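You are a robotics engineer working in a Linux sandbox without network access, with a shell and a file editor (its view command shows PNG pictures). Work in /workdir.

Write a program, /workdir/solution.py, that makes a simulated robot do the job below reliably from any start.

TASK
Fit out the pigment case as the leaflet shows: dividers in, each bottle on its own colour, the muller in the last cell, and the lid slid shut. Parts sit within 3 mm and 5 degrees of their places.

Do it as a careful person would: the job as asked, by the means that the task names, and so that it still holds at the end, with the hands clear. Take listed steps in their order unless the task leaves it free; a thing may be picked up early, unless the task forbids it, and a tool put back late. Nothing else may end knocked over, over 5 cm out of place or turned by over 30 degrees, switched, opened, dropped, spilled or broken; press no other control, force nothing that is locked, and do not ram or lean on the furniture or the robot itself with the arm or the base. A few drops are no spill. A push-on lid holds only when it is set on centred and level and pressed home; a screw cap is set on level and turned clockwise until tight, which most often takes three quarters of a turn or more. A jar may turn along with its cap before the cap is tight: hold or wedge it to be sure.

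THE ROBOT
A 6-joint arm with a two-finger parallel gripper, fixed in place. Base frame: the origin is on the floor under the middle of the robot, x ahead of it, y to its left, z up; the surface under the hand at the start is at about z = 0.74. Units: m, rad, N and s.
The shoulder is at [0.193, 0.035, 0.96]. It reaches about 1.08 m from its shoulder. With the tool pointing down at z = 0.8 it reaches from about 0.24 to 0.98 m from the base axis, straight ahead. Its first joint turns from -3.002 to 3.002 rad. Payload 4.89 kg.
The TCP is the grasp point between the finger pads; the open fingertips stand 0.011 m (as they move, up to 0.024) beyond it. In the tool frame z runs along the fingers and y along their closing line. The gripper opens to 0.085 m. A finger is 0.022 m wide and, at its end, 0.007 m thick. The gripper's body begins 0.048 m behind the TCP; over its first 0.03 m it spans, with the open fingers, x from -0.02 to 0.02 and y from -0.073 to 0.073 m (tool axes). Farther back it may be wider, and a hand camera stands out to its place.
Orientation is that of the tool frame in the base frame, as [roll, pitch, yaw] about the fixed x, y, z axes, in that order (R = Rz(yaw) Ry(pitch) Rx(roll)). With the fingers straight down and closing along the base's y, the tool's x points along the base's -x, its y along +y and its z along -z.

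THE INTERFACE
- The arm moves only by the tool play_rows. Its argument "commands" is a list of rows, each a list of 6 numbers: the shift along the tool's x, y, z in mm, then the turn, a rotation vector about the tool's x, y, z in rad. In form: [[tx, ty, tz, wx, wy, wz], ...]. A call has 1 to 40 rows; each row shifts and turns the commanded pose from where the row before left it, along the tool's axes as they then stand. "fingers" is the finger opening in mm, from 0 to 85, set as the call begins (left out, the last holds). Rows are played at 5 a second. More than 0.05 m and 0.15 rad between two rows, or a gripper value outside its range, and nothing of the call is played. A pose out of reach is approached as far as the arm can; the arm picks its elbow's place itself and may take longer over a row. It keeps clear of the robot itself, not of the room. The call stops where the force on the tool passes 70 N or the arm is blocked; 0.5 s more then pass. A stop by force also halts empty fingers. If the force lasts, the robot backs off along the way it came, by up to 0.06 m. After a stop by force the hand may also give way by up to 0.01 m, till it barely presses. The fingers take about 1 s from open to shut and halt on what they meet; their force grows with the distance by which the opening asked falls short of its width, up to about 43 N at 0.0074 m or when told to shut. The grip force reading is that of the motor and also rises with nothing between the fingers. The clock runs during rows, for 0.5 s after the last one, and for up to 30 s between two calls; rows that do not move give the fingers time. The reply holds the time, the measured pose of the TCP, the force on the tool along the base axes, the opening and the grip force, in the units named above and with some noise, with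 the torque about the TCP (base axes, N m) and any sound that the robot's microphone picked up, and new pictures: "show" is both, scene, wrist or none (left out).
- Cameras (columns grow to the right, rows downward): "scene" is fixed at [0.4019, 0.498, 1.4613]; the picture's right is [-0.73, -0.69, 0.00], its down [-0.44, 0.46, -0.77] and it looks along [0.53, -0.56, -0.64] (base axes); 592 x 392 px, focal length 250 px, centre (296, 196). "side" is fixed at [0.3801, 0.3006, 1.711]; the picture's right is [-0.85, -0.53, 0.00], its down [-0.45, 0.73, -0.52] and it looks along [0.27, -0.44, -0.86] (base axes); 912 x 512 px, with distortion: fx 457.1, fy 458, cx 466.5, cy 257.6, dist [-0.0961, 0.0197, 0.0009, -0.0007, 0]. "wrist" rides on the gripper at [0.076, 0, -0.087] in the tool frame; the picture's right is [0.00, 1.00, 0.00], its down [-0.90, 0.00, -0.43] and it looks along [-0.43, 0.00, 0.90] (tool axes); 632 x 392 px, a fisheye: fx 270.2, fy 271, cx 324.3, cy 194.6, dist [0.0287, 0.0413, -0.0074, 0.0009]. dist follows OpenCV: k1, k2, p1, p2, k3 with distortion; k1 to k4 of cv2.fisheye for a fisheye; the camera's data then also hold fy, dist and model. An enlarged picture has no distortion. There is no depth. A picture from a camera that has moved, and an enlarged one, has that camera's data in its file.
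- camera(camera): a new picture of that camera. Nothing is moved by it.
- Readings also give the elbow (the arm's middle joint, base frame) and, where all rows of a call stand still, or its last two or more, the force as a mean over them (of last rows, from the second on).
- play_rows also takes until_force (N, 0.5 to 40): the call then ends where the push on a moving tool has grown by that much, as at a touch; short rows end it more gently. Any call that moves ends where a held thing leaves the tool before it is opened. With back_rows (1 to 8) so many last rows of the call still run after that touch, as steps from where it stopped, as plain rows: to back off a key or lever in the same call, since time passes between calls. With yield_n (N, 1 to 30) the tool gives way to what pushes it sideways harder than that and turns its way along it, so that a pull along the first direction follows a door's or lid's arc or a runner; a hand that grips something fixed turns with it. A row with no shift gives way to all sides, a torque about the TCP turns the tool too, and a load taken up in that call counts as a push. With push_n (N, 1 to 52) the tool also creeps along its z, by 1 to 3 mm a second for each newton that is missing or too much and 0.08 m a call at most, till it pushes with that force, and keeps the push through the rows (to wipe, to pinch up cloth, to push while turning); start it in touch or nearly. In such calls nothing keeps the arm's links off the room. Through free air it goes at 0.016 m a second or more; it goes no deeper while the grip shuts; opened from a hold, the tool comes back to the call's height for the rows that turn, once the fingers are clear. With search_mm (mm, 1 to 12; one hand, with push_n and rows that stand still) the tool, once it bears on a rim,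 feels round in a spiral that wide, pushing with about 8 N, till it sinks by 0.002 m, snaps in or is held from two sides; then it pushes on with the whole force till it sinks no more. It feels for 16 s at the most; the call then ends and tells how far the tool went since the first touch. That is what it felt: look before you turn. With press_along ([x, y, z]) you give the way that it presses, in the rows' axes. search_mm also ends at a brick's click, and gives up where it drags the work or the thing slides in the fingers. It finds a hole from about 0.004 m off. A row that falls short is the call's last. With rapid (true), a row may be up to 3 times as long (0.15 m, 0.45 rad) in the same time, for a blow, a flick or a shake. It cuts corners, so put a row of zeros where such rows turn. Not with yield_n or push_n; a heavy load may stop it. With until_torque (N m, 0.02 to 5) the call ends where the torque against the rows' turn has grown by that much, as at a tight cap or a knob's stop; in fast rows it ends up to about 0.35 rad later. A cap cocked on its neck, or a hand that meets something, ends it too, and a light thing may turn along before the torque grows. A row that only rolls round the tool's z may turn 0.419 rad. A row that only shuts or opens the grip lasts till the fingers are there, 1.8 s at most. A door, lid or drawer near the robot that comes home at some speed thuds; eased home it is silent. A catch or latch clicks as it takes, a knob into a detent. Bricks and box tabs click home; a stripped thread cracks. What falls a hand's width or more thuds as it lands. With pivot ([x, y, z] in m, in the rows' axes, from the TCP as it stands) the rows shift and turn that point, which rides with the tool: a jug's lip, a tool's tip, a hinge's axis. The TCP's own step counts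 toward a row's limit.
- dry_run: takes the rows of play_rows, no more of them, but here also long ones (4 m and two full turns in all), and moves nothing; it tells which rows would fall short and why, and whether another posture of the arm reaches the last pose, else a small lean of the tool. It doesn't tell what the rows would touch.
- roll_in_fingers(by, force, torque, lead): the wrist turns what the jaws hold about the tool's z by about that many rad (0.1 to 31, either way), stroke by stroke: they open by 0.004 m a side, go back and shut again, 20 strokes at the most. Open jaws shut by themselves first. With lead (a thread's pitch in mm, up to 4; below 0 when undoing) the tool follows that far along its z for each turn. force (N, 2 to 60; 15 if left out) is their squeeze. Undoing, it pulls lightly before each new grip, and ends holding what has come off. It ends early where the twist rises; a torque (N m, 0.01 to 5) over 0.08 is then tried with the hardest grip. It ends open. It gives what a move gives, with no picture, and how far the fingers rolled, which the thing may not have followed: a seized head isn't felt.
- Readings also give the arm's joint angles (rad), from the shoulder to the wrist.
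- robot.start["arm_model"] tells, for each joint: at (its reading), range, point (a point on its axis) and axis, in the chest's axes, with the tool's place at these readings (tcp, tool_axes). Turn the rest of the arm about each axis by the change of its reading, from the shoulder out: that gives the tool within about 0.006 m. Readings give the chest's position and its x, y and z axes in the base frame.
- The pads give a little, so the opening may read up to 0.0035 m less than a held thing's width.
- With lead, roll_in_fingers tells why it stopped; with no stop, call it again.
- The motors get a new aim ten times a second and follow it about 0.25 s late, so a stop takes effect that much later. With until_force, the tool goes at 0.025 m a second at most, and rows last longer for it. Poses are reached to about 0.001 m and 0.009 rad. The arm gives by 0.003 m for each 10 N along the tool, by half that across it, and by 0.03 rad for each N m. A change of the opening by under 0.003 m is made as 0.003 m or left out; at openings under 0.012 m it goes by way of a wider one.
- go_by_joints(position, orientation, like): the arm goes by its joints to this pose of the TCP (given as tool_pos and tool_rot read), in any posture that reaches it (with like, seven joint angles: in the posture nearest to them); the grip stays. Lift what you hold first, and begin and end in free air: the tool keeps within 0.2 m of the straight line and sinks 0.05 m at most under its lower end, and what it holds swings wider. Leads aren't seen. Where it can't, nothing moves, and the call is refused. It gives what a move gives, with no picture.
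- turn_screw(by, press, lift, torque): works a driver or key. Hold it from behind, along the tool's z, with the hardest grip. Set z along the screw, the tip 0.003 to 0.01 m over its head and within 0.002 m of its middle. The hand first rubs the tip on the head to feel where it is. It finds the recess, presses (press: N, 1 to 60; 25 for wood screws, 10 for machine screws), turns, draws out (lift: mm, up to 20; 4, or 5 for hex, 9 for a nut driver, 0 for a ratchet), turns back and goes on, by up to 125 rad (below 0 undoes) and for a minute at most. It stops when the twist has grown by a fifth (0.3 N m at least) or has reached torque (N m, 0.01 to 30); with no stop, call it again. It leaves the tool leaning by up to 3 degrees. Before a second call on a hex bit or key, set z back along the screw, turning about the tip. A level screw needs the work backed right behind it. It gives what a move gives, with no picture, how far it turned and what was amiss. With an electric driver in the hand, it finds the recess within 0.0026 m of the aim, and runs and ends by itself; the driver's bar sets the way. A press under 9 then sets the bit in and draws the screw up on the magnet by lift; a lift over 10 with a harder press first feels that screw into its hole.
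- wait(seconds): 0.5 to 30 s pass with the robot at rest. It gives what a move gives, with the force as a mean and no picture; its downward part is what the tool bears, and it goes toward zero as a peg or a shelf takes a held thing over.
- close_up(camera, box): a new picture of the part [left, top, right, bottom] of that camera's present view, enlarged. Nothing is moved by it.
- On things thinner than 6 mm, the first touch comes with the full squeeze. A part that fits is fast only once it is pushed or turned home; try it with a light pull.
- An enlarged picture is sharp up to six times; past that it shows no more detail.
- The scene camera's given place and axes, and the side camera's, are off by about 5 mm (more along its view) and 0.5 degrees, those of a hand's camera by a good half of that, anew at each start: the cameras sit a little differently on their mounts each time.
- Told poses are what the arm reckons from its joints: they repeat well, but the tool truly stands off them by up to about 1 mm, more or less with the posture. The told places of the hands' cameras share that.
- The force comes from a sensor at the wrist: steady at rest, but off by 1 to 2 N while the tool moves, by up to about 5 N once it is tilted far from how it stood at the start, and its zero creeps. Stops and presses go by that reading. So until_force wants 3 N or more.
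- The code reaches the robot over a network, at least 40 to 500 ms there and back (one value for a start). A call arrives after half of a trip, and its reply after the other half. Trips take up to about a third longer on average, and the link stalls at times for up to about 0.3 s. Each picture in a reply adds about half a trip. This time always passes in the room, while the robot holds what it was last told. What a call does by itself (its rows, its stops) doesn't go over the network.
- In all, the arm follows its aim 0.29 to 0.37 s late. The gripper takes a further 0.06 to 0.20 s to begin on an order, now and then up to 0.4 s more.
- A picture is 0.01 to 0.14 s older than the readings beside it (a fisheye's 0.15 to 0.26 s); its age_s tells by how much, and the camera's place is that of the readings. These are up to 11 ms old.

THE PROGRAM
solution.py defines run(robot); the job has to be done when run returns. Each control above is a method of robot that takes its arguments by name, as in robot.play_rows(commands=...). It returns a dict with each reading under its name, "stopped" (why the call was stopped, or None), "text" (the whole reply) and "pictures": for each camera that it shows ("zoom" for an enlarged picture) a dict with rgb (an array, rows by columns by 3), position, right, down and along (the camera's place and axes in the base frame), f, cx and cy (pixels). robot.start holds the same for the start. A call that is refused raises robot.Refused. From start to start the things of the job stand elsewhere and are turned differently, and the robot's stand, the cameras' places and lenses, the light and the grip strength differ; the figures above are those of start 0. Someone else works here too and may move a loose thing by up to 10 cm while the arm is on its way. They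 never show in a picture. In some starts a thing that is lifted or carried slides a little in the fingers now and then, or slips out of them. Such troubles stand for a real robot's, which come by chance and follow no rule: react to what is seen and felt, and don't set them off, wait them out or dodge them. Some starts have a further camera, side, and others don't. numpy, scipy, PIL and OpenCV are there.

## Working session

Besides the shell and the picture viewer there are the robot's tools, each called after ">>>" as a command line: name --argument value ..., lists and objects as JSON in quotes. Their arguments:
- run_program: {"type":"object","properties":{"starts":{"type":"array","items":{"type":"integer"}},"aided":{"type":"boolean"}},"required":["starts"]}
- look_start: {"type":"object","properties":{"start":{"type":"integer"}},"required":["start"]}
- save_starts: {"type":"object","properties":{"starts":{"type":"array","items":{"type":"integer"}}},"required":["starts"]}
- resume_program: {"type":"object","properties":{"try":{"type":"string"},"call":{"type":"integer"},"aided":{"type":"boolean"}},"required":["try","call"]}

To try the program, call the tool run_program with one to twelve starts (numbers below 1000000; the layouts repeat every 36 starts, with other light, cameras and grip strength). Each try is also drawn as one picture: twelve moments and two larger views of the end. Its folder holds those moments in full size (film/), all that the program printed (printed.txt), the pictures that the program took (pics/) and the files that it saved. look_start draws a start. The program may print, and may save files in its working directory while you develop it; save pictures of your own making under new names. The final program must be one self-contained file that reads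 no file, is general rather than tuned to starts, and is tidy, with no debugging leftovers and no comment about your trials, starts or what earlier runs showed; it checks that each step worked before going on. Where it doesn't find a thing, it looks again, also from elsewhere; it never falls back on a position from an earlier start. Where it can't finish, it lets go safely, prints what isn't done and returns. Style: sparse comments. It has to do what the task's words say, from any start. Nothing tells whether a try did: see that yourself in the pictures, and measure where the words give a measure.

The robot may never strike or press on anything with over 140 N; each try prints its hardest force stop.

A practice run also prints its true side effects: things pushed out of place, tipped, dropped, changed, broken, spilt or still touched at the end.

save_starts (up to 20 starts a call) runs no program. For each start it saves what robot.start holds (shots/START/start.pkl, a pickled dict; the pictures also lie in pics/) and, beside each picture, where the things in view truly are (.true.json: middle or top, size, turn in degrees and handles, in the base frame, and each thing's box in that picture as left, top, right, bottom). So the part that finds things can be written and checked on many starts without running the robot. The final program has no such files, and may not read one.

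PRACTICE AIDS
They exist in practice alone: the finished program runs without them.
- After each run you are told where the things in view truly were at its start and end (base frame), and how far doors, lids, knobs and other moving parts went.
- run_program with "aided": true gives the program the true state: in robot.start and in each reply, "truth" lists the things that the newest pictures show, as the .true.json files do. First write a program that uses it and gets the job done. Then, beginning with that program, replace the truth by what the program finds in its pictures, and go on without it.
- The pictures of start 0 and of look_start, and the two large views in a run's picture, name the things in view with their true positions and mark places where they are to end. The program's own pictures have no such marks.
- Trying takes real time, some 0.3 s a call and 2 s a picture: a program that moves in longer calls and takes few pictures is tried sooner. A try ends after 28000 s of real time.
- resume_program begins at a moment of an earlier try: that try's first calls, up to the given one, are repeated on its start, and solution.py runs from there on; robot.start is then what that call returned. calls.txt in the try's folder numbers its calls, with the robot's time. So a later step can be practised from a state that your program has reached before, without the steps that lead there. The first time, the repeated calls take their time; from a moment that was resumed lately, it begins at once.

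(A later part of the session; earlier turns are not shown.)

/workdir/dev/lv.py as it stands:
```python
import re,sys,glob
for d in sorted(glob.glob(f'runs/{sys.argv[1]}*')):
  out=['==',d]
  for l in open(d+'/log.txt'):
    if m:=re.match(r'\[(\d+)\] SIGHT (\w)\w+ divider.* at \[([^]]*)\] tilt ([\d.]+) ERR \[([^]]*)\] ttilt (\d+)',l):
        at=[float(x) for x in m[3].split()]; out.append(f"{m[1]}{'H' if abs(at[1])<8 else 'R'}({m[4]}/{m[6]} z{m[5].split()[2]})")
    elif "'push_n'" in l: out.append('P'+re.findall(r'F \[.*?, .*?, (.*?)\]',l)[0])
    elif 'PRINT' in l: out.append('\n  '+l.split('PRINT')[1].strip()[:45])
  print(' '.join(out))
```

```bash
cd /workdir && python3 dev/lv.py 035 2>&1 | cut -c1-220 | head -120; ls bak; wc -l src/*.py
```

```text
== runs/035_start126 
  pitched 6.0 95H(0.4/6 z3.8) P9.35 103H(0.3/0 z-0.1) 
  pitched -4.0 127H(1.2/4 z-2.) P6.84 136H(0.9/2 z-1.) 
  pitched -5.0 160H(0.6/5 z0.4) P6.97 171H(1.9/2 z-0.5) 
  pitched 4.0 195H(0.7/4 z2.2) P5.34 204H(0.6/1 z-0.3) 
  Not done: ultramarine, malachite, yellow ochr
== runs/035_start138 
  pitched -4.0 107H(0.2/4 z-3.) P7.88 119H(0.7/0 z-1.) 
  pitched -5.0 147H(0.6/5 z-3.6) P7.56 156H(0.4/0 z-0.2) 
  pitched 4.0 180H(0.9/4 z2.5) P6.25 189H(0.6/0 z1.2) 
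  pitched 4.0 215H(0.1/4 z2.9) P6.29 224H(0.7/0 z0.) 
  Not done: ultramarine, malachite, yellow ochr
== runs/035_start146 
  pitched -4.0 105H(0.5/0 z-1.) 
  pitched 6.0 130R(2.2/6 z3.5) 
  pitched 6.0 152H(0.7/6 z5.2) P7.99 163H(0.2/0 z0.4) P7.38 174H(0.3/0 z0.7) P7.19 185H(0.5/3 z2.3) P7.14 196H(0.2/1 z1.) 221R(0.5/4 z4.2) 
  pitched 4.0 242H(0.8/4 z2.2) P7.32 251H(1.5/0 z-1.3) P7.61 264H(0.5/0 z0.3) 
  short divider: stopped in row 7: the held thi 
  short divider: the grip missed 
  short divider: stopped in row 6: the held thi 
  short divider: a move fell short 364R(0.8/0 z-0.9) 
  pitched -5.0 386H(0.7/5 z-3.8) P6.58 397H(0.5/1 z0.2) 
  Not done: ultramarine, malachite, yellow ochr
== runs/035_start155 
  pitched 4.0 85H(0.1/4 z2.8) P7.07 97H(0.2/0 z0.9) 
  pitched -5.0 121H(0.6/5 z-3.5) P7.3 134H(0.9/0 z1.) 
  pitched 6.0 158H(0.9/6 z4.7) P5.06 169H(0.4/0 z0.2) 
  pitched -4.0 193H(0.4/4 z-3.) P7.83 204H(0.9/1 z1.1) 
  Not done: ultramarine, malachite, yellow ochr
src0
src1
src10
src11
src2
src3
src4
src5
src6
src7
src8
src9
  158 src/a_geom.py
  236 src/b_view.py
  185 src/c_shapes.py
  139 src/d_arm.py
  259 src/e_bench.py
  312 src/f_find.py
  249 src/g_plan.py
  373 src/h_job.py
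 1911 total
```

```bash
cd /workdir && cat src/h_job.py
```

```text
LOOKOUTS = [(-0.27, -0.02), (-0.1, -0.2), (-0.3, 0.15), (-0.38, -0.22), (0.25, -0.15), (0, 0), (0, -0.35)]
FAR_LOOKOUTS = [(-0.5, -0.3), (-0.5, 0), (-0.4, 0.27), (0.33, 0.15), (0.5, -0.2), (0.25, -0.38), (-0.25, -0.38)]


class Job:
    """The steps of the leaflet."""

    def __init__(self, arm, bench, parts):
        self.arm, self.bench = arm, bench
        self.held, self.unloaded = None, 0.0
        bench.parts = parts
        for part, rest in zip(parts, RACKS):
            part.pose = bench.case @ rest
        parts[-1].pose = bench.case @ LID_REST
        bench.face(apply(bench.case, [-0.15, -0.17, 0]), 0.36)
        learn_light(bench, arm.picture())

    def overview(self):
        return Look(self.bench, apply(self.bench.case, Z * 0.04), 0.14, [(5, 0)])

    def seek(self, part, point, hints=()):
        stations = Look.SLANTED if part.paint == "wood" and not self.bench.in_case(point) else Look.STEEP
        part.pose = Look(self.bench, point, part.shape.size + 0.06, stations).find(part, hints)

    def survey(self, thorough=False):
        """Looks for the missing parts: over the table from one place after another, and then in the case.
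        A thorough search follows faint hints too, and trusts nothing that may have rolled since it was seen."""
        arm, bench = self.arm, self.bench
        for part in bench.others(None):
            if thorough and not part.done and not part.racks:
                part.lose()
        places = [part.last for part in bench.missing() if part.last is not None and not thorough]
        places += list(apply(bench.case, [(x, y, 0) for x, y in LOOKOUTS + FAR_LOOKOUTS * thorough]))
        for place in itertools.takewhile(lambda _: bench.missing(), places):
            sightings = []
            with suppress(NoWay):
                bench.face(place, 0.38)
                chart = Chart(bench, arm.picture(), place, 0.36, [WHOLE_CASE])
                sightings = [(*found, part) for part in bench.missing() for found in chart.sightings(part, thorough)]
            for _, point, part in sorted(sightings, key=first, reverse=True):
                if part.pose is None:
                    with suppress(NoWay):
                        self.seek(part, point)
        for x in itertools.takewhile(lambda _: bench.missing(), (-0.07, 0.07, 0)):
            look = Look(bench, apply(bench.case, [x, 0, 0.04]), 0.12)
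            for part in bench.missing():
                part.pose = look.find(part)

    def check(self, part):
        """Looks at the part where it is thought to be."""
        bench, pose = self.bench, part.pose
        if bench.is_home(part, pose):
            sure, seen = Look(bench, part.middle, part.shape.size + 0.06, [(5, 0)]).confirm(part, pose, 1.5 * MM)
            if sure >= 1 and bench.is_home(part, seen):
                part.pose = seen
                return
        part.last = part.middle
        self.seek(part, part.middle, [pose])

    def take(self, part, grasp, gap, pose):
        arm, bench, back = self.arm, self.bench, shift(z=-0.02)
        bench.travel(bench.overhead(pose @ grasp.pose @ back), gap=gap)
        hover = arm.aim
        sure, pose = Look(bench, part.middle, part.shape.size + 0.03, ()).confirm(part, pose, 1.5 * MM)
        if sure < 0.9:
            raise Trouble("it is not where it was")
        part.pose, tool = pose, pose @ grasp.pose
        if arm.move(tool @ back, feel=5):
            arm.move(hover)
            raise Trouble("the hand met something")
        self.unloaded = arm.force[2]
        if not arm.move(tool, feel=5, pace=0.01) or norm((arm.pose - tool)[:3, 3]) < 2.5 * MM:
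            arm.grip(0)
        if abs(arm.gap - grasp.width) > 3.5 * MM:
            arm.grip(gap)
            arm.move(tool @ back, hover, pace=0.02)
            raise Trouble("the grip missed")
        self.held = inv(arm.pose) @ pose
        if grasp.width < 0.01:
            pads, normal = shift(z=fingertip(grasp.width)), self.held[:3, 1]
            self.held = pads @ swing(normal, Y * np.sign(normal[1])) @ inv(pads) @ self.held
            self.held[1, 3] = 0
        part.lose()

    def lift(self, part):
        """Lifts the held part clear of a rack, keeping to the plane of the pads, unless more comes up with it."""
        arm, start = self.arm, self.arm.aim
        closing = start[:3, 1] * (arm.gap < 0.01)
        arm.move(shift(*0.018 * (Z - closing * closing[2])) @ start, pace=0.005)
        if self.unloaded - arm.force[2] > 3.2 and self.bench.in_case(part.last):
            arm.move(start, pace=0.005)
            self.release(part)
            raise Trouble("it is caught")

    def holds(self):
        return self.held is not None and self.arm.gap > 1.2 * MM

    def locate(self, outline, view):
        """The case's pose by the edges of the case or of a rack."""
        bench = self.bench
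        fitted = [part for part in bench.parts if part.done]
        for part in fitted:
            view.hide(apply(part.pose, part.shape.skin))
        case, edges = bench.case, 0
        for play in itertools.takewhile(lambda _: edges < 0.9, (2, 5, 10)):
            spread = np.array([play, play, 0.5, 1, 1, 2.5 * play]) * MM
            seen, share = fit(outline, bench.case, [view], spread, (2 * play, play, min(play, 2.5), 1.2, 1))
            if share > edges + 0.1:
                case, edges = seen, share
        if edges < 0.5:
            raise Trouble("its place is not seen")
        if outline is case_outline:
            before = inv(bench.case)
            bench.case = bench.case @ nudge(six_of(before @ case) * [1, 1, 0, 0, 0, 1])
            for part in fitted:
                part.pose = bench.case @ before @ part.pose
        return case

    def sight(self, part, seat):
        """Sees how the part sits in the fingers, and gives the tool's pose that has it in the seat."""
        arm, bench, shape = self.arm, self.bench, part.shape
        pose, in_case = arm.pose @ self.held, seat.outline is case_outline
        view = arm.picture(apply(arm.pose, [0.025, 0, 0.03]), 0.13)
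        aims = {LID: [(-X * 0.09, 0.1)], SHORT: [(shape.middle, 0.075)]}.get(shape, [])
        views = [view] + [arm.picture(apply(pose, point), half) for point, half in aims]
        pads, trials = arm.pose @ shift(z=fingertip(arm.gap) - 0.006), []
        for play, doubt in ((0.4, 0), (2, 0.03), (5, 0.1)):
            spread = np.array([play, 0.5, 0.2 + play / 2, 8, 20 * play, 8]) * MM
            seen, edges = refit(shape, pose, views, spread, (1.2 + 2 * play, 1 + play / 2, 1, 0.7), pads)
            trials.append((edges - doubt, seen))
        edges, pose = max(trials, key=first)
        if edges > 0.6:
            self.held = inv(arm.pose) @ pose
        elif in_case or not self.holds():
            raise Trouble("it is not seen in the fingers")
        view.hide(apply(pose, shape.skin))
        case = self.locate(seat.outline, view) if seat.outline else bench.case
        tool = case @ seat.pose @ inv(self.held)
        if arm.posture(tool)[0] > arm.length or bench.clearance(tool, arm.gap, part) < -2.5 * MM:
            raise Trouble("it has slid too far in the fingers")
        return tool

    def steady(self, part, goal, tolerance):
        """Makes runs at a tool pose till the held part is within the tolerance (mm, along its own axes)."""
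        arm, skin = self.arm, part.shape.skin
        for attempt in range(6):
            if attempt:
                arm.move(shift(z=3 * MM) @ goal @ turn([0.012] * 3))
            arm.move(goal)
            error = apply(inv(goal @ self.held) @ arm.pose @ self.held, skin) - skin
            if (np.abs(error) < np.multiply(tolerance, MM * (1 + 0.15 * attempt))).all():
                break

    def grope(self, tool, slack):
        """Taps a divider across the rails that it has met, till it goes between them."""
        arm, across = self.arm, self.bench.case[:3, 1]
        for side in (1, -1, 2, -2, 3, -3, 4, -4):
            aside = shift(*across * side * 0.9 * MM) @ tool
            arm.move(shift(z=4 * MM) @ arm.aim, shift(z=0.014) @ aside)
            arm.move(shift(z=-7 * MM) @ aside, feel=4, pace=0.02)
            if arm.pose[2, 3] - tool[2, 3] < slack:
                break

    def level(self, part, seat, sunk):
        """Sets a divider level by pressing it on the wall alongside its seat. Its longer end goes first,
        by as much as the rim may have pushed that up while the hand sank."""
        arm, bench = self.arm, self.bench
        pose = bench.case @ placed(seat.pose, [*-np.abs(seat.pose[:2, 1]) * (INNER + OUTER) / 2, RIM])
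        pads = apply(inv(self.held), Z * (fingertip(arm.gap) - 0.006))
        pitch = -np.sign(pads[0]) * np.clip(sunk, 0, 0.012) / (part.shape.half + abs(pads[0]))
        tool = pose @ shift(*pads) @ turn(Y * pitch) @ shift(*-pads) @ inv(self.held)
        over = shift(z=0.025) @ tool
        if arm.reaches(over, 0) and arm.reaches(tool, 0) and bench.clearance(tool, arm.gap) > 5 * MM:
            bench.travel(over, apply(self.held, part.shape.skin))
            unloaded = arm.force[2]
            if arm.move(shift(z=-0.012) @ tool, feel=6, pace=0.003):
                arm.wipe([np.eye(4)] * 10, unloaded + 8)
                self.held = inv(shift(z=arm.pose[2, 3] - tool[2, 3]) @ tool) @ pose

    def lower(self, part, seat):
        arm, bench, skin = self.arm, self.bench, part.shape.skin
        above, in_slots = bench.clear_of(seat, shift(z=4 * MM)), part.racks and seat.outline is case_outline
        offsets = (0, 0), (0, 0), (1, 0), (-1, 0), (0, 1), (0, -1), (2, 0), (-2, 0), (0, 2), (0, -2)
        for attempt, offset in enumerate(np.multiply(offsets, 0.9 * MM)):
            if in_slots or not attempt:
                bench.travel(shift(z=6 * MM) @ above @ bench.case @ seat.pose @ inv(self.held), apply(self.held, skin))
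            tool = self.sight(part, seat._replace(pose=seat.pose @ shift(*offset)))
            self.steady(part, above @ tool, (0.8, 0.5 if part.racks else 0.8, 2))
            arm.move(shift(z=-7 * MM) @ tool, feel=4, pace=0.02)
            if seat.outline not in (None, case_outline) and seat.slack < arm.pose[2, 3] - tool[2, 3] < 0.014:
                self.grope(tool, seat.slack)
            elif part.racks and not seat.rough and 2.5 * MM < arm.pose[2, 3] - tool[2, 3] < 0.016:
                arm.move(shift(z=-0.01) @ tool, feel=10, pace=0.003)
            height = arm.pose[2, 3] - tool[2, 3]
            if height < seat.slack:
                return
            arm.move(above @ tool, pace=0.02)
            if in_slots:
                self.level(part, seat, RIM - height)
        raise Trouble("it does not go in")

    def shove(self, tool):
        """Slides the held lid up to its stop, and tells whether that came at this tool pose."""
        arm, along = self.arm, self.bench.case[:3, 0]
        if not arm.move(shift(*along * 0.004) @ tool, feel=5, pace=0.02):
            arm.move(shift(*along * -0.004) @ tool, feel=4, pace=MM)
        return (arm.pose - tool)[:3, 3] @ along < 2 * MM

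    def slide(self, part, seat):
        arm, bench = self.arm, self.bench
        outside = bench.clear_of(seat, np.eye(4))
        bench.travel(outside @ bench.case @ seat.pose @ inv(self.held), apply(self.held, part.shape.skin))
        for y, z in ((0, 0), (0, 1), (0, -1), (1.2, 0), (-1.2, 0), (0, 2), (0, -2), (0, 3)):
            tool = self.sight(part, seat._replace(pose=seat.pose @ shift(0, y * MM, z * MM)))
            self.steady(part, outside @ tool, (2, 0.8, 0.8))
            if self.shove(tool):
                return
            arm.move(outside @ tool, pace=0.015)
        raise Trouble("it does not slide in")

    def release(self, part):
        arm = self.arm
        part.pose, self.held = arm.pose @ self.held, None
        arm.grip(opening(arm.gap))
        ways = shift(z=0.025) @ arm.aim, arm.aim @ shift(z=-0.025)
        arm.move(max(ways, key=lambda pose: self.bench.clearance(pose, 0) + arm.reaches(pose, 0)), pace=0.01)

    def drag(self, tool, shifts):
        arm = self.arm
        unloaded = arm.force[2]
        if arm.move(shift(z=-0.012) @ tool, feel=3.5, pace=0.003):
            arm.wipe(shifts, unloaded + 3.5, feel=7)

    def push(self, tool, shifts):
        if not self.arm.move(tool, feel=3.5, pace=0.005):
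            self.arm.move(shifts[-1] @ tool, feel=4, pace=0.005)
            self.arm.move(shift(*-RUN_UP * unit(shifts[-1][:3, 3])) @ self.arm.aim)

    def dislodge(self, part):
        """Gets a part out of a tight spot with shut fingers: by pressing on it if it lies flat, else by pushing."""
        arm, bench = self.arm, self.bench
        means = [(3 * (abs(part.pose[2, 1]) < 0.98), plan_drag, self.drag)]
        means += [(2, plan_push, self.push)] * (part.paint == "wood")
        for _, planner, act in sorted(means, key=lambda each: each[0] + 0.7 * part.tried.count(each[1])):
            if found := planner(bench, part):
                break
        else:
            raise NoWay("there is no way to take it")
        tool, shifts = found
        part.tried.append(planner)
        bench.balked.append(tool)
        bench.travel(shift(z=0.025) @ tool, gap=0)
        act(tool, shifts)
        arm.move(shift(z=0.03) @ arm.aim, pace=0.01)
        part.pose = shift(*(arm.aim - tool)[:2, 3]) @ part.pose

    def carry(self, part, grasp, gap, pose, seat):
        arm, bench = self.arm, self.bench
        bench.balked.append(pose @ grasp.pose)
        self.take(part, grasp, gap, pose)
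        bench.balked[-1] = bench.case @ seat.pose @ grasp.pose
        if part.racks and on_track(pose, bench.case @ seat.pose):
            way = apply(bench.case @ seat.pose, part.shape.middle) - part.last
            tool = shift(*pose[:3, 0] * (way @ pose[:3, 0])) @ arm.aim
            if part.shape is LID:
                self.shove(tool)
            else:
                arm.move(tool, feel=8, pace=0.004)
        else:
            self.lift(part)
            (self.lower if seat.out[2] else self.slide)(part, seat)
        self.release(part)
        bench.balked.pop()

    def let_go(self, part):
        """After a mishap, sets down what is still held, or notes where it has fallen."""
        arm, bench, shape = self.arm, self.bench, part.shape
        arm.rest()
        pose = arm.pose @ self.held
        if shape is LID and bench.room(apply(pose, shape.skin)) < 0:
            self.release(part)
        for seats in stopovers(bench, part, pose):
            seat = self.holds() and best_seat(bench, part, inv(self.held), opening(arm.gap), seats)[1]
            if seat:
                with suppress(Trouble):
                    self.lower(part, seat)
                    self.release(part)
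        for spot in clearings(bench, part, pose[:3, 3]) if self.holds() else []:
            with suppress(Trouble):
                tool = bench.rested(shape, placed(pose, spot)) @ inv(self.held)
                bench.travel(shift(z=0.04) @ tool, apply(self.held, shape.skin))
                break
        if self.holds():
            with suppress(Trouble):
                arm.move(shift(z=-0.01) @ bench.rested(shape, arm.aim @ self.held) @ inv(self.held), feel=4, pace=0.02)
            self.release(part)
        if self.held is not None:
            part.pose, self.held = bench.rested(shape, arm.pose @ self.held), None

    def fit_in(self, part):
        """Works on a part till it is seen in its place."""
        part.done, jolts = False, len(self.bench.balked)
        for attempt in range(24):
            try:
                if len(self.bench.balked) > jolts:
                    jolts = len(self.bench.balked)
                    self.locate(case_outline, self.overview().views[0])
                if part.pose is not None and (attempt or part.racks):
                    self.check(part)
                if part.pose is None:
                    self.survey()
                if part.pose is None:
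                    self.survey(thorough=True)
                if part.pose is None:
                    break
                if self.bench.is_home(part, part.pose):
                    part.done = True
                    return
                if step := plan(self.bench, part, part.pose):
                    self.carry(part, *step)
                else:
                    self.dislodge(part)
            except Trouble as trouble:
                print(f"{part.name}: {trouble}")
                if self.held is not None:
                    with suppress(Trouble):
                        self.let_go(part)
        raise Trouble(f"the {part.name} is not found" if part.pose is None else f"the {part.name} cannot be fitted")

    def work(self):
        """Takes the steps in order, and looks the filled cells over before the lid goes on."""
        *contents, lid = self.bench.parts
        self.survey()
        for part in contents:
            self.fit_in(part)
        look = self.overview()
        for part in contents:
            if part.name in CELLS and look.confirm(part, part.pose, 1.5 * MM)[0] < 1:
                self.check(part)
                self.fit_in(part)
        self.fit_in(lid)


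def kit():
    """The parts in the leaflet's order."""
    def home(pose, slack=3 * MM):
        return Seat(pose, Z * (RIM + 4 * MM), slack, case_outline)

    racks = [Seat(pose, slack=5.5 * MM, outline=rack_outline(pose, half)) for pose, half in zip(RACKS, RACK_HALVES)]
    parts = [Part("long divider", LONG, "wood", home(np.eye(4)), racks[:1])]
    parts += [Part("short divider", SHORT, "wood", home(shift(x) @ turn(Z * 90 * DEG)), racks)
              for x in (-PITCH, 0, PITCH)]
    parts += [Part(name, MULLER if name == "muller" else BOTTLE, name, home(shift(*cell), 8 * MM))
              for name, cell in CELLS.items()]
    return parts + [Part("lid", LID, "yellow ochre", Seat(shift(0.003, 0, 0.0597), X * 0.227), [Seat(LID_REST)])]


def run(robot):
    arm, parts = Arm(robot), kit()
    try:
        job = Job(arm, find_case(arm), parts)
        try:
            job.work()
        finally:
            if job.holds():
                arm.grip(opening(arm.gap))
            arm.move(job.bench.overhead(arm.aim, rise=0.05))
    except Trouble as trouble:
        print(f"Stopped: {trouble}.")
    undone = [part.name for part in parts if not part.done]
    print("Not done: " + ", ".join(undone) if undone else "The case is fitted out and shut.")
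```

```bash
cd /workdir && cp -r src bak/src12 && cat dev/lv.py dev/pitch.py dev/rg.sh; W=900 python3 dev/br.py 035_start146 140 270 | cut -c1-600 | head -90
```

```text
import re,sys,glob
for d in sorted(glob.glob(f'runs/{sys.argv[1]}*')):
  out=['==',d]
  for l in open(d+'/log.txt'):
    if m:=re.match(r'\[(\d+)\] SIGHT (\w)\w+ divider.* at \[([^]]*)\] tilt ([\d.]+) ERR \[([^]]*)\] ttilt (\d+)',l):
        at=[float(x) for x in m[3].split()]; out.append(f"{m[1]}{'H' if abs(at[1])<8 else 'R'}({m[4]}/{m[6]} z{m[5].split()[2]})")
    elif "'push_n'" in l: out.append('P'+re.findall(r'F \[.*?, .*?, (.*?)\]',l)[0])
    elif 'PRINT' in l: out.append('\n  '+l.split('PRINT')[1].strip()[:45])
  print(' '.join(out))
_tk=Job.take; _rng=np.random.default_rng()
def _tk2(self,part,grasp,gap,pose):
    if part.paint!='wood' or grasp.cost>3 : return _tk(self,part,grasp,gap,pose)
    a=_rng.choice([-4,4,6,-5])*DEG; P=shift(-.02,0,.015)@turn(Y*-a)@shift(.02,0,-.015)
    _tk(self,part,grasp._replace(pose=grasp.pose@inv(P)),gap,pose); self.held=inv(P)@self.held; log('PRINT pitched',a/DEG)
Job.take=_tk2
#!/bin/bash
# rg.sh RUN_START from to [exclude]
awk -F'[][]' -v a=$2 -v b=$3 '$2>=a && $2<=b' /workdir/runs/${1/_/_start}/log.txt | grep -v -E "${4:-confirm3|\] view}" | sed -e "s/play_rows//; s/'until_force'/uf/; s/'fingers'/f/; s/\['stopped in row \([0-9]*\): the force on the tool *'\]/STOP\1/; s/'press_along': \[[^]]*\],//; s/ T \[[^]]*\]//; s/  */ /g; s/short divider/sd/" | cut -c1-230
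== 035_start146
F(1,-146,12 t0) w5>-53,0,0 "pitched 6.0"@147 F(344,29,12 t0) w5>0,-145,-5 F(-2,-145,12 t0) w5>0,0,0 "pitched 4.0"@237
plain recoveries 0
```

```bash
cd /workdir && dev/rg.sh 035_146 146 275
```

```text
[146] . 4 {uf: 5} [0.7039, -0.2467, 0.8033] F [-0.08, 0.41, 0.99] g 0.0228 0.0 
[147] . 4 {f: 0.0} [0.7039, -0.2467, 0.8033] F [-0.08, 0.43, 1.12] g 0.0049 24.9 
[147] HELD sd [20.4 0. 33.2] true [20.9 0. 33.7]
[147] PRINT pitched 6.0
[148] . 6 {} [0.704, -0.2467, 0.8212] F [-0.15, 0.63, 0.23] g 0.0049 24.4 
[149] . 40 {} [0.7537, -0.2346, 0.8965] F [-0.11, 1.01, 0.48] g 0.0049 24.6 
[150] . 18 {} [0.8261, -0.2173, 0.8888] F [0.07, 0.76, 0.65] g 0.0049 23.8 
[152] SIGHT sd slid [-0. -0.8 -0.1 -3.8 7.3 14.1] case [ 0.4 -0. -0.4] [0.9, 0.92, 0.92, 0.95] true [20.8 -0.3 33.9] at [-52.7 -0.7 99.8] tilt 0.7 ERR [1.5 0.1 5.2] ttilt 6
[153] . 3 {} [0.8262, -0.217, 0.8827] F [0.16, 0.43, 0.53] g 0.0049 24.1 
[154] . 3 {} [0.8272, -0.2178, 0.8854] F [0.15, 0.86, 0.47] g 0.0049 24.7 
[155] . 3 {} [0.8273, -0.2179, 0.8822] F [0.05, 0.4, 0.6] g 0.0049 24.5 
[156] . 11 {uf: 4} [0.8274, -0.2177, 0.8719] F [-0.1, 0.7, 0.7] g 0.0049 24.2 STOP3
[157] . 3 {} [0.8265, -0.2174, 0.8831] F [-0.18, 0.89, 0.62] g 0.0049 24.6 
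[158] . 9 {} [0.8272, -0.1617, 0.8998] F [-0.27, 0.71, 0.65] g 0.0049 24.4 
[159] . 15 {uf: 6} [0.8272, -0.162, 0.875] F [0.3, 0.7, 1.7] g 0.0049 24.8 STOP11
[160] . 12 {'push_n': 8.7, 'press_along': [0.03476748207366943, 0.004343340661241082, 0.999385990287115]} [0.8273, -0.162, 0.875] F [-0.93, 0.94, 7.99] g 0.0049 24.8 
[161] . 14 {} [0.8276, -0.217, 0.8853] F [-0.13, 0.52, 0.32] g 0.0049 24.7 
[163] SIGHT sd slid [-0.2 -0.3 0.2 -2.7 -5.6 5.9] case [-0.3 0.1 0. ] [0.9, 0.89, 0.89, 0.94] true [22.4 -0.5 29.6] at [-53.2 -0.3 95. ] tilt 0.2 ERR [-0.1 -0.1 0.4] ttilt 0
[164] . 3 {} [0.8275, -0.217, 0.8801] F [-0.34, 0.86, 0.66] g 0.0049 24.9 
[165] . 3 {} [0.8273, -0.2171, 0.8844] F [-0.04, 1.17, 0.8] g 0.0049 24.7 
[166] . 3 {} [0.8275, -0.2172, 0.8816] F [-0.5, 0.91, 1.0] g 0.0049 24.4 
[167] . 11 {uf: 4} [0.8274, -0.2171, 0.8738] F [-0.3, 0.8, 0.4] g 0.0049 24.1 STOP3
[168] . 3 {} [0.8281, -0.2172, 0.8835] F [-0.28, 0.34, 0.5] g 0.0049 24.7 
[169] . 9 {} [0.8282, -0.1614, 0.9004] F [-0.56, 0.36, 0.67] g 0.0049 24.7 
[170] . 15 {uf: 6} [0.8281, -0.1611, 0.8756] F [-0.9, 1.1, 0.7] g 0.0049 24.1 STOP12
[171] . 12 {'push_n': 8.7, 'press_along': [0.04675713907989021, 0.00770634673398508, 0.9988765600238497]} [0.8285, -0.161, 0.8741] F [1.52, 1.14, 7.38] g 0.0049 24.2 
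[172] . 14 {} [0.8277, -0.2176, 0.8833] F [-0.42, 1.43, 0.9] g 0.0049 24.4 
[174] SIGHT sd slid [-0.2 -0.2 -0. -2.8 7.1 2.3] case [-0.1 0.1 0.8] [0.9, 0.9, 0.9, 0.93] true [21.7 0.1 28.3] at [-52.9 -0.6 94.3] tilt 0.3 ERR [0.7 0.7 0.7] ttilt 0
[175] . 3 {} [0.829, -0.2171, 0.8783] F [-0.35, 0.53, 0.75] g 0.0049 24.3 
[176] . 3 {} [0.829, -0.2174, 0.8825] F [-0.9, 0.71, 0.51] g 0.0049 24.2 
[177] . 3 {} [0.8293, -0.2174, 0.8801] F [-0.72, 0.65, 0.54] g 0.0049 24.2 
[178] . 11 {uf: 4} [0.8289, -0.217, 0.8718] F [-0.3, 0.5, 1.0] g 0.0049 24.6 STOP3
[179] . 3 {} [0.8292, -0.2173, 0.8821] F [-0.79, 1.14, 0.48] g 0.0049 24.1 
[180] . 13 {} [0.8285, -0.162, 0.8989] F [0.29, 0.44, 0.67] g 0.0049 24.1 
[181] . 15 {uf: 6} [0.8278, -0.1611, 0.8747] F [-0.2, 0.2, 1.6] g 0.0049 23.8 STOP11
[182] . 12 {'push_n': 8.7, 'press_along': [0.08212128497156534, 0.011397313896689583, 0.99655717136076]} [0.8286, -0.1613, 0.8736] F [-0.9, 0.85, 7.19] g 0.0049 24.7 
[183] . 14 {} [0.8276, -0.2181, 0.8827] F [-0.82, 1.1, 0.51] g 0.0049 24.8 
[185] SIGHT sd slid [ 0.2 0.1 0.1 0.8 -10.8 -0.8] case [ 0.3 0.1 -0.1] [0.86, 0.88, 0.85, 0.93] true [21.8 -0.5 29.1] at [-52.5 -1.5 93.9] tilt 0.5 ERR [ 0.9 -0. 2.3] ttilt 3
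[186] . 3 {} [0.8273, -0.2179, 0.8783] F [-0.51, 1.14, 1.41] g 0.0049 24.4 
[187] . 3 {} [0.8273, -0.218, 0.8813] F [0.18, 1.0, 0.45] g 0.0049 24.7 
[188] . 3 {} [0.8274, -0.2176, 0.8795] F [-0.38, 0.85, 0.41] g 0.0049 24.1 
[189] . 11 {uf: 4} [0.8274, -0.2182, 0.8724] F [0.0, 0.3, -0.1] g 0.0049 24.8 STOP3
[190] . 3 {} [0.8273, -0.2182, 0.8818] F [-1.15, 0.57, 0.1] g 0.0049 24.3 
[191] . 13 {} [0.8282, -0.1617, 0.8992] F [-0.3, 0.63, 0.03] g 0.0049 25.0 
[192] . 15 {uf: 6} [0.8291, -0.1617, 0.8744] F [-0.3, 0.5, 1.4] g 0.0049 24.3 STOP12
[193] . 12 {'push_n': 8.0, 'press_along': [0.08634080435156175, 0.010329202116875743, 0.9962121124979127]} [0.8293, -0.1618, 0.8743] F [-2.47, 1.37, 7.14] g 0.0049 24.6 
[194] . 14 {} [0.8288, -0.2179, 0.8838] F [-0.63, 0.86, -0.05] g 0.0049 24.2 
[196] SIGHT sd slid [ -0. 0.1 0. -1.8 5.7 -12. ] case [0. 0.5 0.1] [0.9, 0.89, 0.91, 0.93] true [22.8 -0.1 27.9] at [-53. -0.8 94.6] tilt 0.2 ERR [0.1 0.5 1. ] ttilt 1
[197] . 3 {} [0.8291, -0.2169, 0.8791] F [-0.2, 0.66, 0.52] g 0.0049 24.9 
[198] . 3 {} [0.8293, -0.2161, 0.883] F [-0.51, 0.82, 0.14] g 0.0049 24.6 
[199] . 3 {} [0.8292, -0.2167, 0.8803] F [-0.16, 0.7, 0.42] g 0.0049 24.2 
[200] . 11 {uf: 4} [0.8297, -0.217, 0.8062] F [0.2, 0.8, 1.3] g 0.0049 24.3 STOP9
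[201] . 4 {f: 14.0} [0.8296, -0.217, 0.8062] F [-0.14, 1.21, 1.12] g 0.0141 0.1 
[202] . 5 {} [0.8296, -0.2168, 0.8315] F [-0.17, 0.79, 0.38] g 0.0141 0.2 
[203] . 8 {} [0.8299, -0.2169, 0.8735] F [-0.21, 0.38, 0.54] g 0.0141 0.0 
[204] . 28 {f: 30.0} [0.9033, -0.2309, 0.9296] F [-0.91, 0.84, 0.61] g 0.03 0.0 
[205] confirm1 sd 1.19 (0.5, 0.83) at [-53.2 0.3 17. ] tilt 0.0 ERR [ 0.2 -0.3 0.4] ttilt 0
[206] . 15 {f: 30.0} [0.8077, -0.6115, 0.9077] F [-0.79, -0.02, 0.36] g 0.03 0.1 
[208] . 13 {f: 30.0} [0.8891, -0.496, 0.8957] F [-0.14, -0.06, 0.0] g 0.03 0.0 
[210] . 9 {f: 30.0} [0.7947, -0.5882, 0.8838] F [-0.75, 0.24, 0.16] g 0.03 0.1 
[211] FIND sd at [344.5 29.4 12. ] tilt 0.0 ERR [0.9 1. 0.4] ttilt 0 4.0s
[211] PLAN sd w 0.005 cost 5.0 rel tilt 40 pick tilt 40 to [ 0. -145. -5.] 0 0.3s
[212] . 27 {f: 23.0} [0.8801, -0.5425, 0.8731] F [-0.34, 0.39, -0.8] g 0.0228 0.0 
[213] confirm1 sd 1.36 (0.5, 0.97) at [343.7 30.2 12. ] tilt 0.0 ERR [1.7 1.8 0.4] ttilt 0
[214] . 8 {uf: 5} [0.8815, -0.542, 0.8113] F [-0.3, 0.32, -0.17] g 0.0228 0.1 
[215] . 5 {uf: 5} [0.881, -0.554, 0.7956] F [-0.33, 0.38, 0.22] g 0.0228 0.1 
[216] . 4 {f: 0.0} [0.8804, -0.5547, 0.7959] F [-1.79, 0.07, 0.55] g 0.0053 24.6 
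[216] HELD sd [29.6 0. 55.7] true [29.9 0.4 56.5]
[217] . 6 {} [0.8812, -0.5549, 0.8136] F [-0.31, 1.03, -0.29] g 0.0049 24.3 
[218] . 40 {} [0.7601, -0.4302, 0.8886] F [-0.3, 1.52, 0.74] g 0.0049 24.2 
[219] . 22 {} [0.705, -0.3282, 0.8192] F [-0.31, 1.85, 1.29] g 0.0053 24.4 
[221] SIGHT sd slid [ 0.1 -0.1 -0.6 0.2 1.5 10.3] case [0. 0. 0.] [0.84, 0.84, 0.85, 0.84] true [27.9 0.3 58.9] at [ 0.3 -145.1 35.8] tilt 0.5 ERR [-0.1 -1.1 4.2] ttilt 4
[222] . 3 {} [0.7042, -0.3281, 0.812] F [-0.63, 1.01, 1.05] g 0.0053 25.0 
[223] . 8 {uf: 4} [0.704, -0.3282, 0.7955] F [0.3, 1.3, 2.7] g 0.0049 24.1 STOP6
[224] . 4 {f: 14.0} [0.704, -0.328, 0.7957] F [0.02, 1.37, 1.86] g 0.0141 0.0 
[225] . 5 {} [0.7039, -0.3431, 0.8144] F [-0.58, 1.68, 1.37] g 0.0141 0.0 
[226] . 8 {} [0.704, -0.3439, 0.8737] F [-0.94, 1.6, 1.05] g 0.0141 0.0 
[227] . 20 {f: 30.0} [0.6977, -0.3753, 0.9226] F [-0.17, 1.11, 0.7] g 0.03 0.0 
[229] . 11 {f: 30.0} [0.7151, -0.1657, 0.9093] F [0.04, 0.46, 0.3] g 0.03 0.0 
[231] . 10 {f: 30.0} [0.6244, -0.2684, 0.8907] F [-1.03, 0.31, 0.09] g 0.03 0.0 
[232] FIND sd at [ -1.9 -144.6 12. ] tilt 0.0 ERR [1.3 0.1 0.4] ttilt 0 3.8s
[232] PLAN sd w 0.005 cost 0.0 rel tilt 0 pick tilt 0 to [0. 0. 0.] 0 1.0s
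[233] . 19 {f: 23.0} [0.705, -0.2925, 0.8722] F [-0.98, 1.08, 0.68] g 0.0228 0.1 
[234] confirm1 sd 1.34 (0.5, 0.95) at [ -1.6 -145.1 12. ] tilt 0.0 ERR [ 0.8 -0.2 0.4] ttilt 0
[235] . 30 {uf: 5} [0.7057, -0.2439, 0.8231] F [-0.5, -0.08, 0.01] g 0.0228 0.0 
[236] . 4 {uf: 5} [0.7054, -0.2452, 0.8027] F [0.06, 0.19, 0.33] g 0.0228 0.0 
[237] . 4 {f: 0.0} [0.7052, -0.2452, 0.8028] F [-0.59, 0.3, 0.48] g 0.0053 23.9 
[237] HELD sd [20.8 -0. 31.9] true [20.6 0.1 32.3]
[237] PRINT pitched 4.0
[238] . 6 {} [0.7054, -0.2452, 0.8208] F [-0.52, 0.65, 0.0] g 0.0053 25.1 
[239] . 40 {} [0.7554, -0.2552, 0.8972] F [-0.49, 0.96, 0.18] g 0.0049 24.3 
[240] . 18 {} [0.8288, -0.2692, 0.8903] F [-0.35, 0.73, 0.4] g 0.0049 24.4 
[242] SIGHT sd slid [ 0.2 -0.9 0.8 -2.1 -14. 18.6] case [-0.6 -0.4 0.4] [0.77, 0.96, 0.84, 0.93] true [21.2 -0.1 32.3] at [-0.3 0.9 99.7] tilt 0.8 ERR [0.5 0.3 2.2] ttilt 4
[243] . 3 {} [0.8278, -0.2701, 0.8847] F [-0.53, 0.13, 0.89] g 0.0049 24.4 
[244] . 11 {uf: 4} [0.8276, -0.2697, 0.8724] F [-0.1, 0.7, 0.5] g 0.0053 24.3 STOP3
[245] . 3 {} [0.8276, -0.27, 0.8842] F [-0.47, 0.0, 0.39] g 0.0049 24.7 
[246] . 11 {} [0.8278, -0.1611, 0.901] F [-0.68, 0.74, 0.43] g 0.0049 24.7 
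[247] . 15 {uf: 6} [0.8282, -0.1613, 0.8755] F [-0.4, 0.4, 1.3] g 0.0049 24.1 STOP12
[248] . 12 {'push_n': 8.4, 'press_along': [0.02215643896630892, 0.002454303549556191, 0.9997515034279363]} [0.8285, -0.1614, 0.8754] F [-2.35, 0.55, 7.32] g 0.0049 24.1 
[249] . 16 {} [0.8277, -0.2689, 0.8851] F [-0.39, 1.46, 0.61] g 0.0049 23.7 
[251] SIGHT sd slid [ -0.4 0.1 0.8 2.6 -27. -6. ] case [ 0.1 -0.3 1.3] [0.91, 0.96, 0.96, 0.95] true [22. -0.5 29.6] at [-1. -1.4 93.3] tilt 1.5 ERR [-1.1 -0.1 -1.3] ttilt 0
[252] . 3 {} [0.8282, -0.2694, 0.8813] F [-0.38, 0.53, 0.47] g 0.0049 24.6 
[253] . 3 {} [0.828, -0.2696, 0.8851] F [-0.7, 0.38, 0.04] g 0.0049 24.1 
[254] . 3 {} [0.8284, -0.2695, 0.8818] F [-0.95, 0.23, 0.62] g 0.0049 23.8 
[255] . 3 {} [0.8281, -0.2698, 0.8862] F [-0.44, 0.36, 0.21] g 0.0049 24.3 
[256] . 3 {} [0.8282, -0.2695, 0.8829] F [-0.94, 0.48, 0.64] g 0.0049 25.0 
[257] . 11 {uf: 4} [0.8279, -0.2695, 0.8726] F [-0.2, 0.2, 0.3] g 0.0049 24.4 STOP3
[258] . 3 {} [0.8279, -0.2698, 0.8842] F [-0.28, 0.58, 0.86] g 0.0049 24.4 
[259] . 15 {} [0.8287, -0.1607, 0.9012] F [-0.23, 0.56, 0.48] g 0.0049 24.4 
[260] . 15 {uf: 6} [0.8288, -0.161, 0.8753] F [-0.5, 0.1, 1.3] g 0.0049 24.3 STOP12
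[261] . 12 {'push_n': 8.5, 'press_along': [0.04202138261032857, 0.0005176579864239569, 0.9991165774992052]} [0.8289, -0.1609, 0.8753] F [-1.63, 0.66, 7.61] g 0.0049 23.8 
[262] . 16 {} [0.8288, -0.2705, 0.8853] F [-0.26, 0.15, 0.25] g 0.0049 24.3 
[264] SIGHT sd slid [ 0.5 -0. 0.3 2.2 7. -2. ] case [-0.1 0.3 0.4] [0.94, 0.96, 0.96, 0.94] true [22.4 -0.2 29.4] at [ 0.6 0.2 94.9] tilt 0.5 ERR [-0.3 0.4 0.3] ttilt 0
[265] . 3 {} [0.8292, -0.2698, 0.8801] F [-0.19, 0.94, 0.62] g 0.0049 24.5 
[266] . 3 {} [0.8292, -0.2696, 0.8841] F [-0.83, 0.65, 0.04] g 0.0049 24.3 
[267] . 3 {} [0.8292, -0.2696, 0.8812] F [-0.65, 0.46, 0.45] g 0.0049 24.0 
[268] . 11 {uf: 4} [0.8291, -0.2705, 0.8072] F [-0.2, 1.1, 1.1] g 0.0049 23.8 STOP9
[269] . 4 {f: 14.0} [0.8291, -0.2704, 0.8072] F [-0.21, 0.48, 1.07] g 0.0141 0.1 
[270] . 5 {} [0.8289, -0.2701, 0.832] F [-0.73, 0.88, 0.58] g 0.0141 0.0 
[271] . 8 {} [0.8292, -0.2701, 0.873] F [-0.32, 0.59, 0.47] g 0.0141 0.1 
[272] . 33 {f: 30.0} [0.8953, -0.2232, 0.9293] F [-0.37, 0.21, 0.52] g 0.03 0.0 
[273] confirm1 sd 1.08 (0.5, 0.73) at [ 0.3 0.4 17. ] tilt 0.0 ERR [-0. 0.8 0.4] ttilt 0
[274] . 15 {f: 30.0} [0.8479, -0.6074, 0.9011] F [-0.74, 0.27, 0.12] g 0.03 0.0 
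```

```bash
cd /workdir && cat src/*.py > solution.py && python3 -c "import solution" && awk 'length>120' solution.py | wc -l && grep -n -E "truth|open\(|log\(|pickle|imwrite" solution.py; python3 -m pyflakes solution.py 2>&1 | head; wc solution.py; md5sum solution.py
```

```text
0
166:        self.tone = np.log(cv2.GaussianBlur(self.rgb, (0, 0), 1.0) + 20)
340:    want = np.log(np.r_[np.array(colours)[seen], [RIM_PAINT] * len(rim)][shown] + 20.0)
347:    tone = np.log(np.asarray(rgb, np.float32) + 8)
987:    tone = np.log(rgb + 8)
992:    return np.log(rgb + 8).mean(-1)
1129:        clear = is_wood(bench, sides).any(0) & (norm(np.log(sides[0] + 20) - np.log(sides[1] + 20)) > 0.1)
python3.13: No module named pyflakes
 1911 12337 96883 solution.py
62de8856fbae65f3515cfb70a523fa5d  solution.py
```

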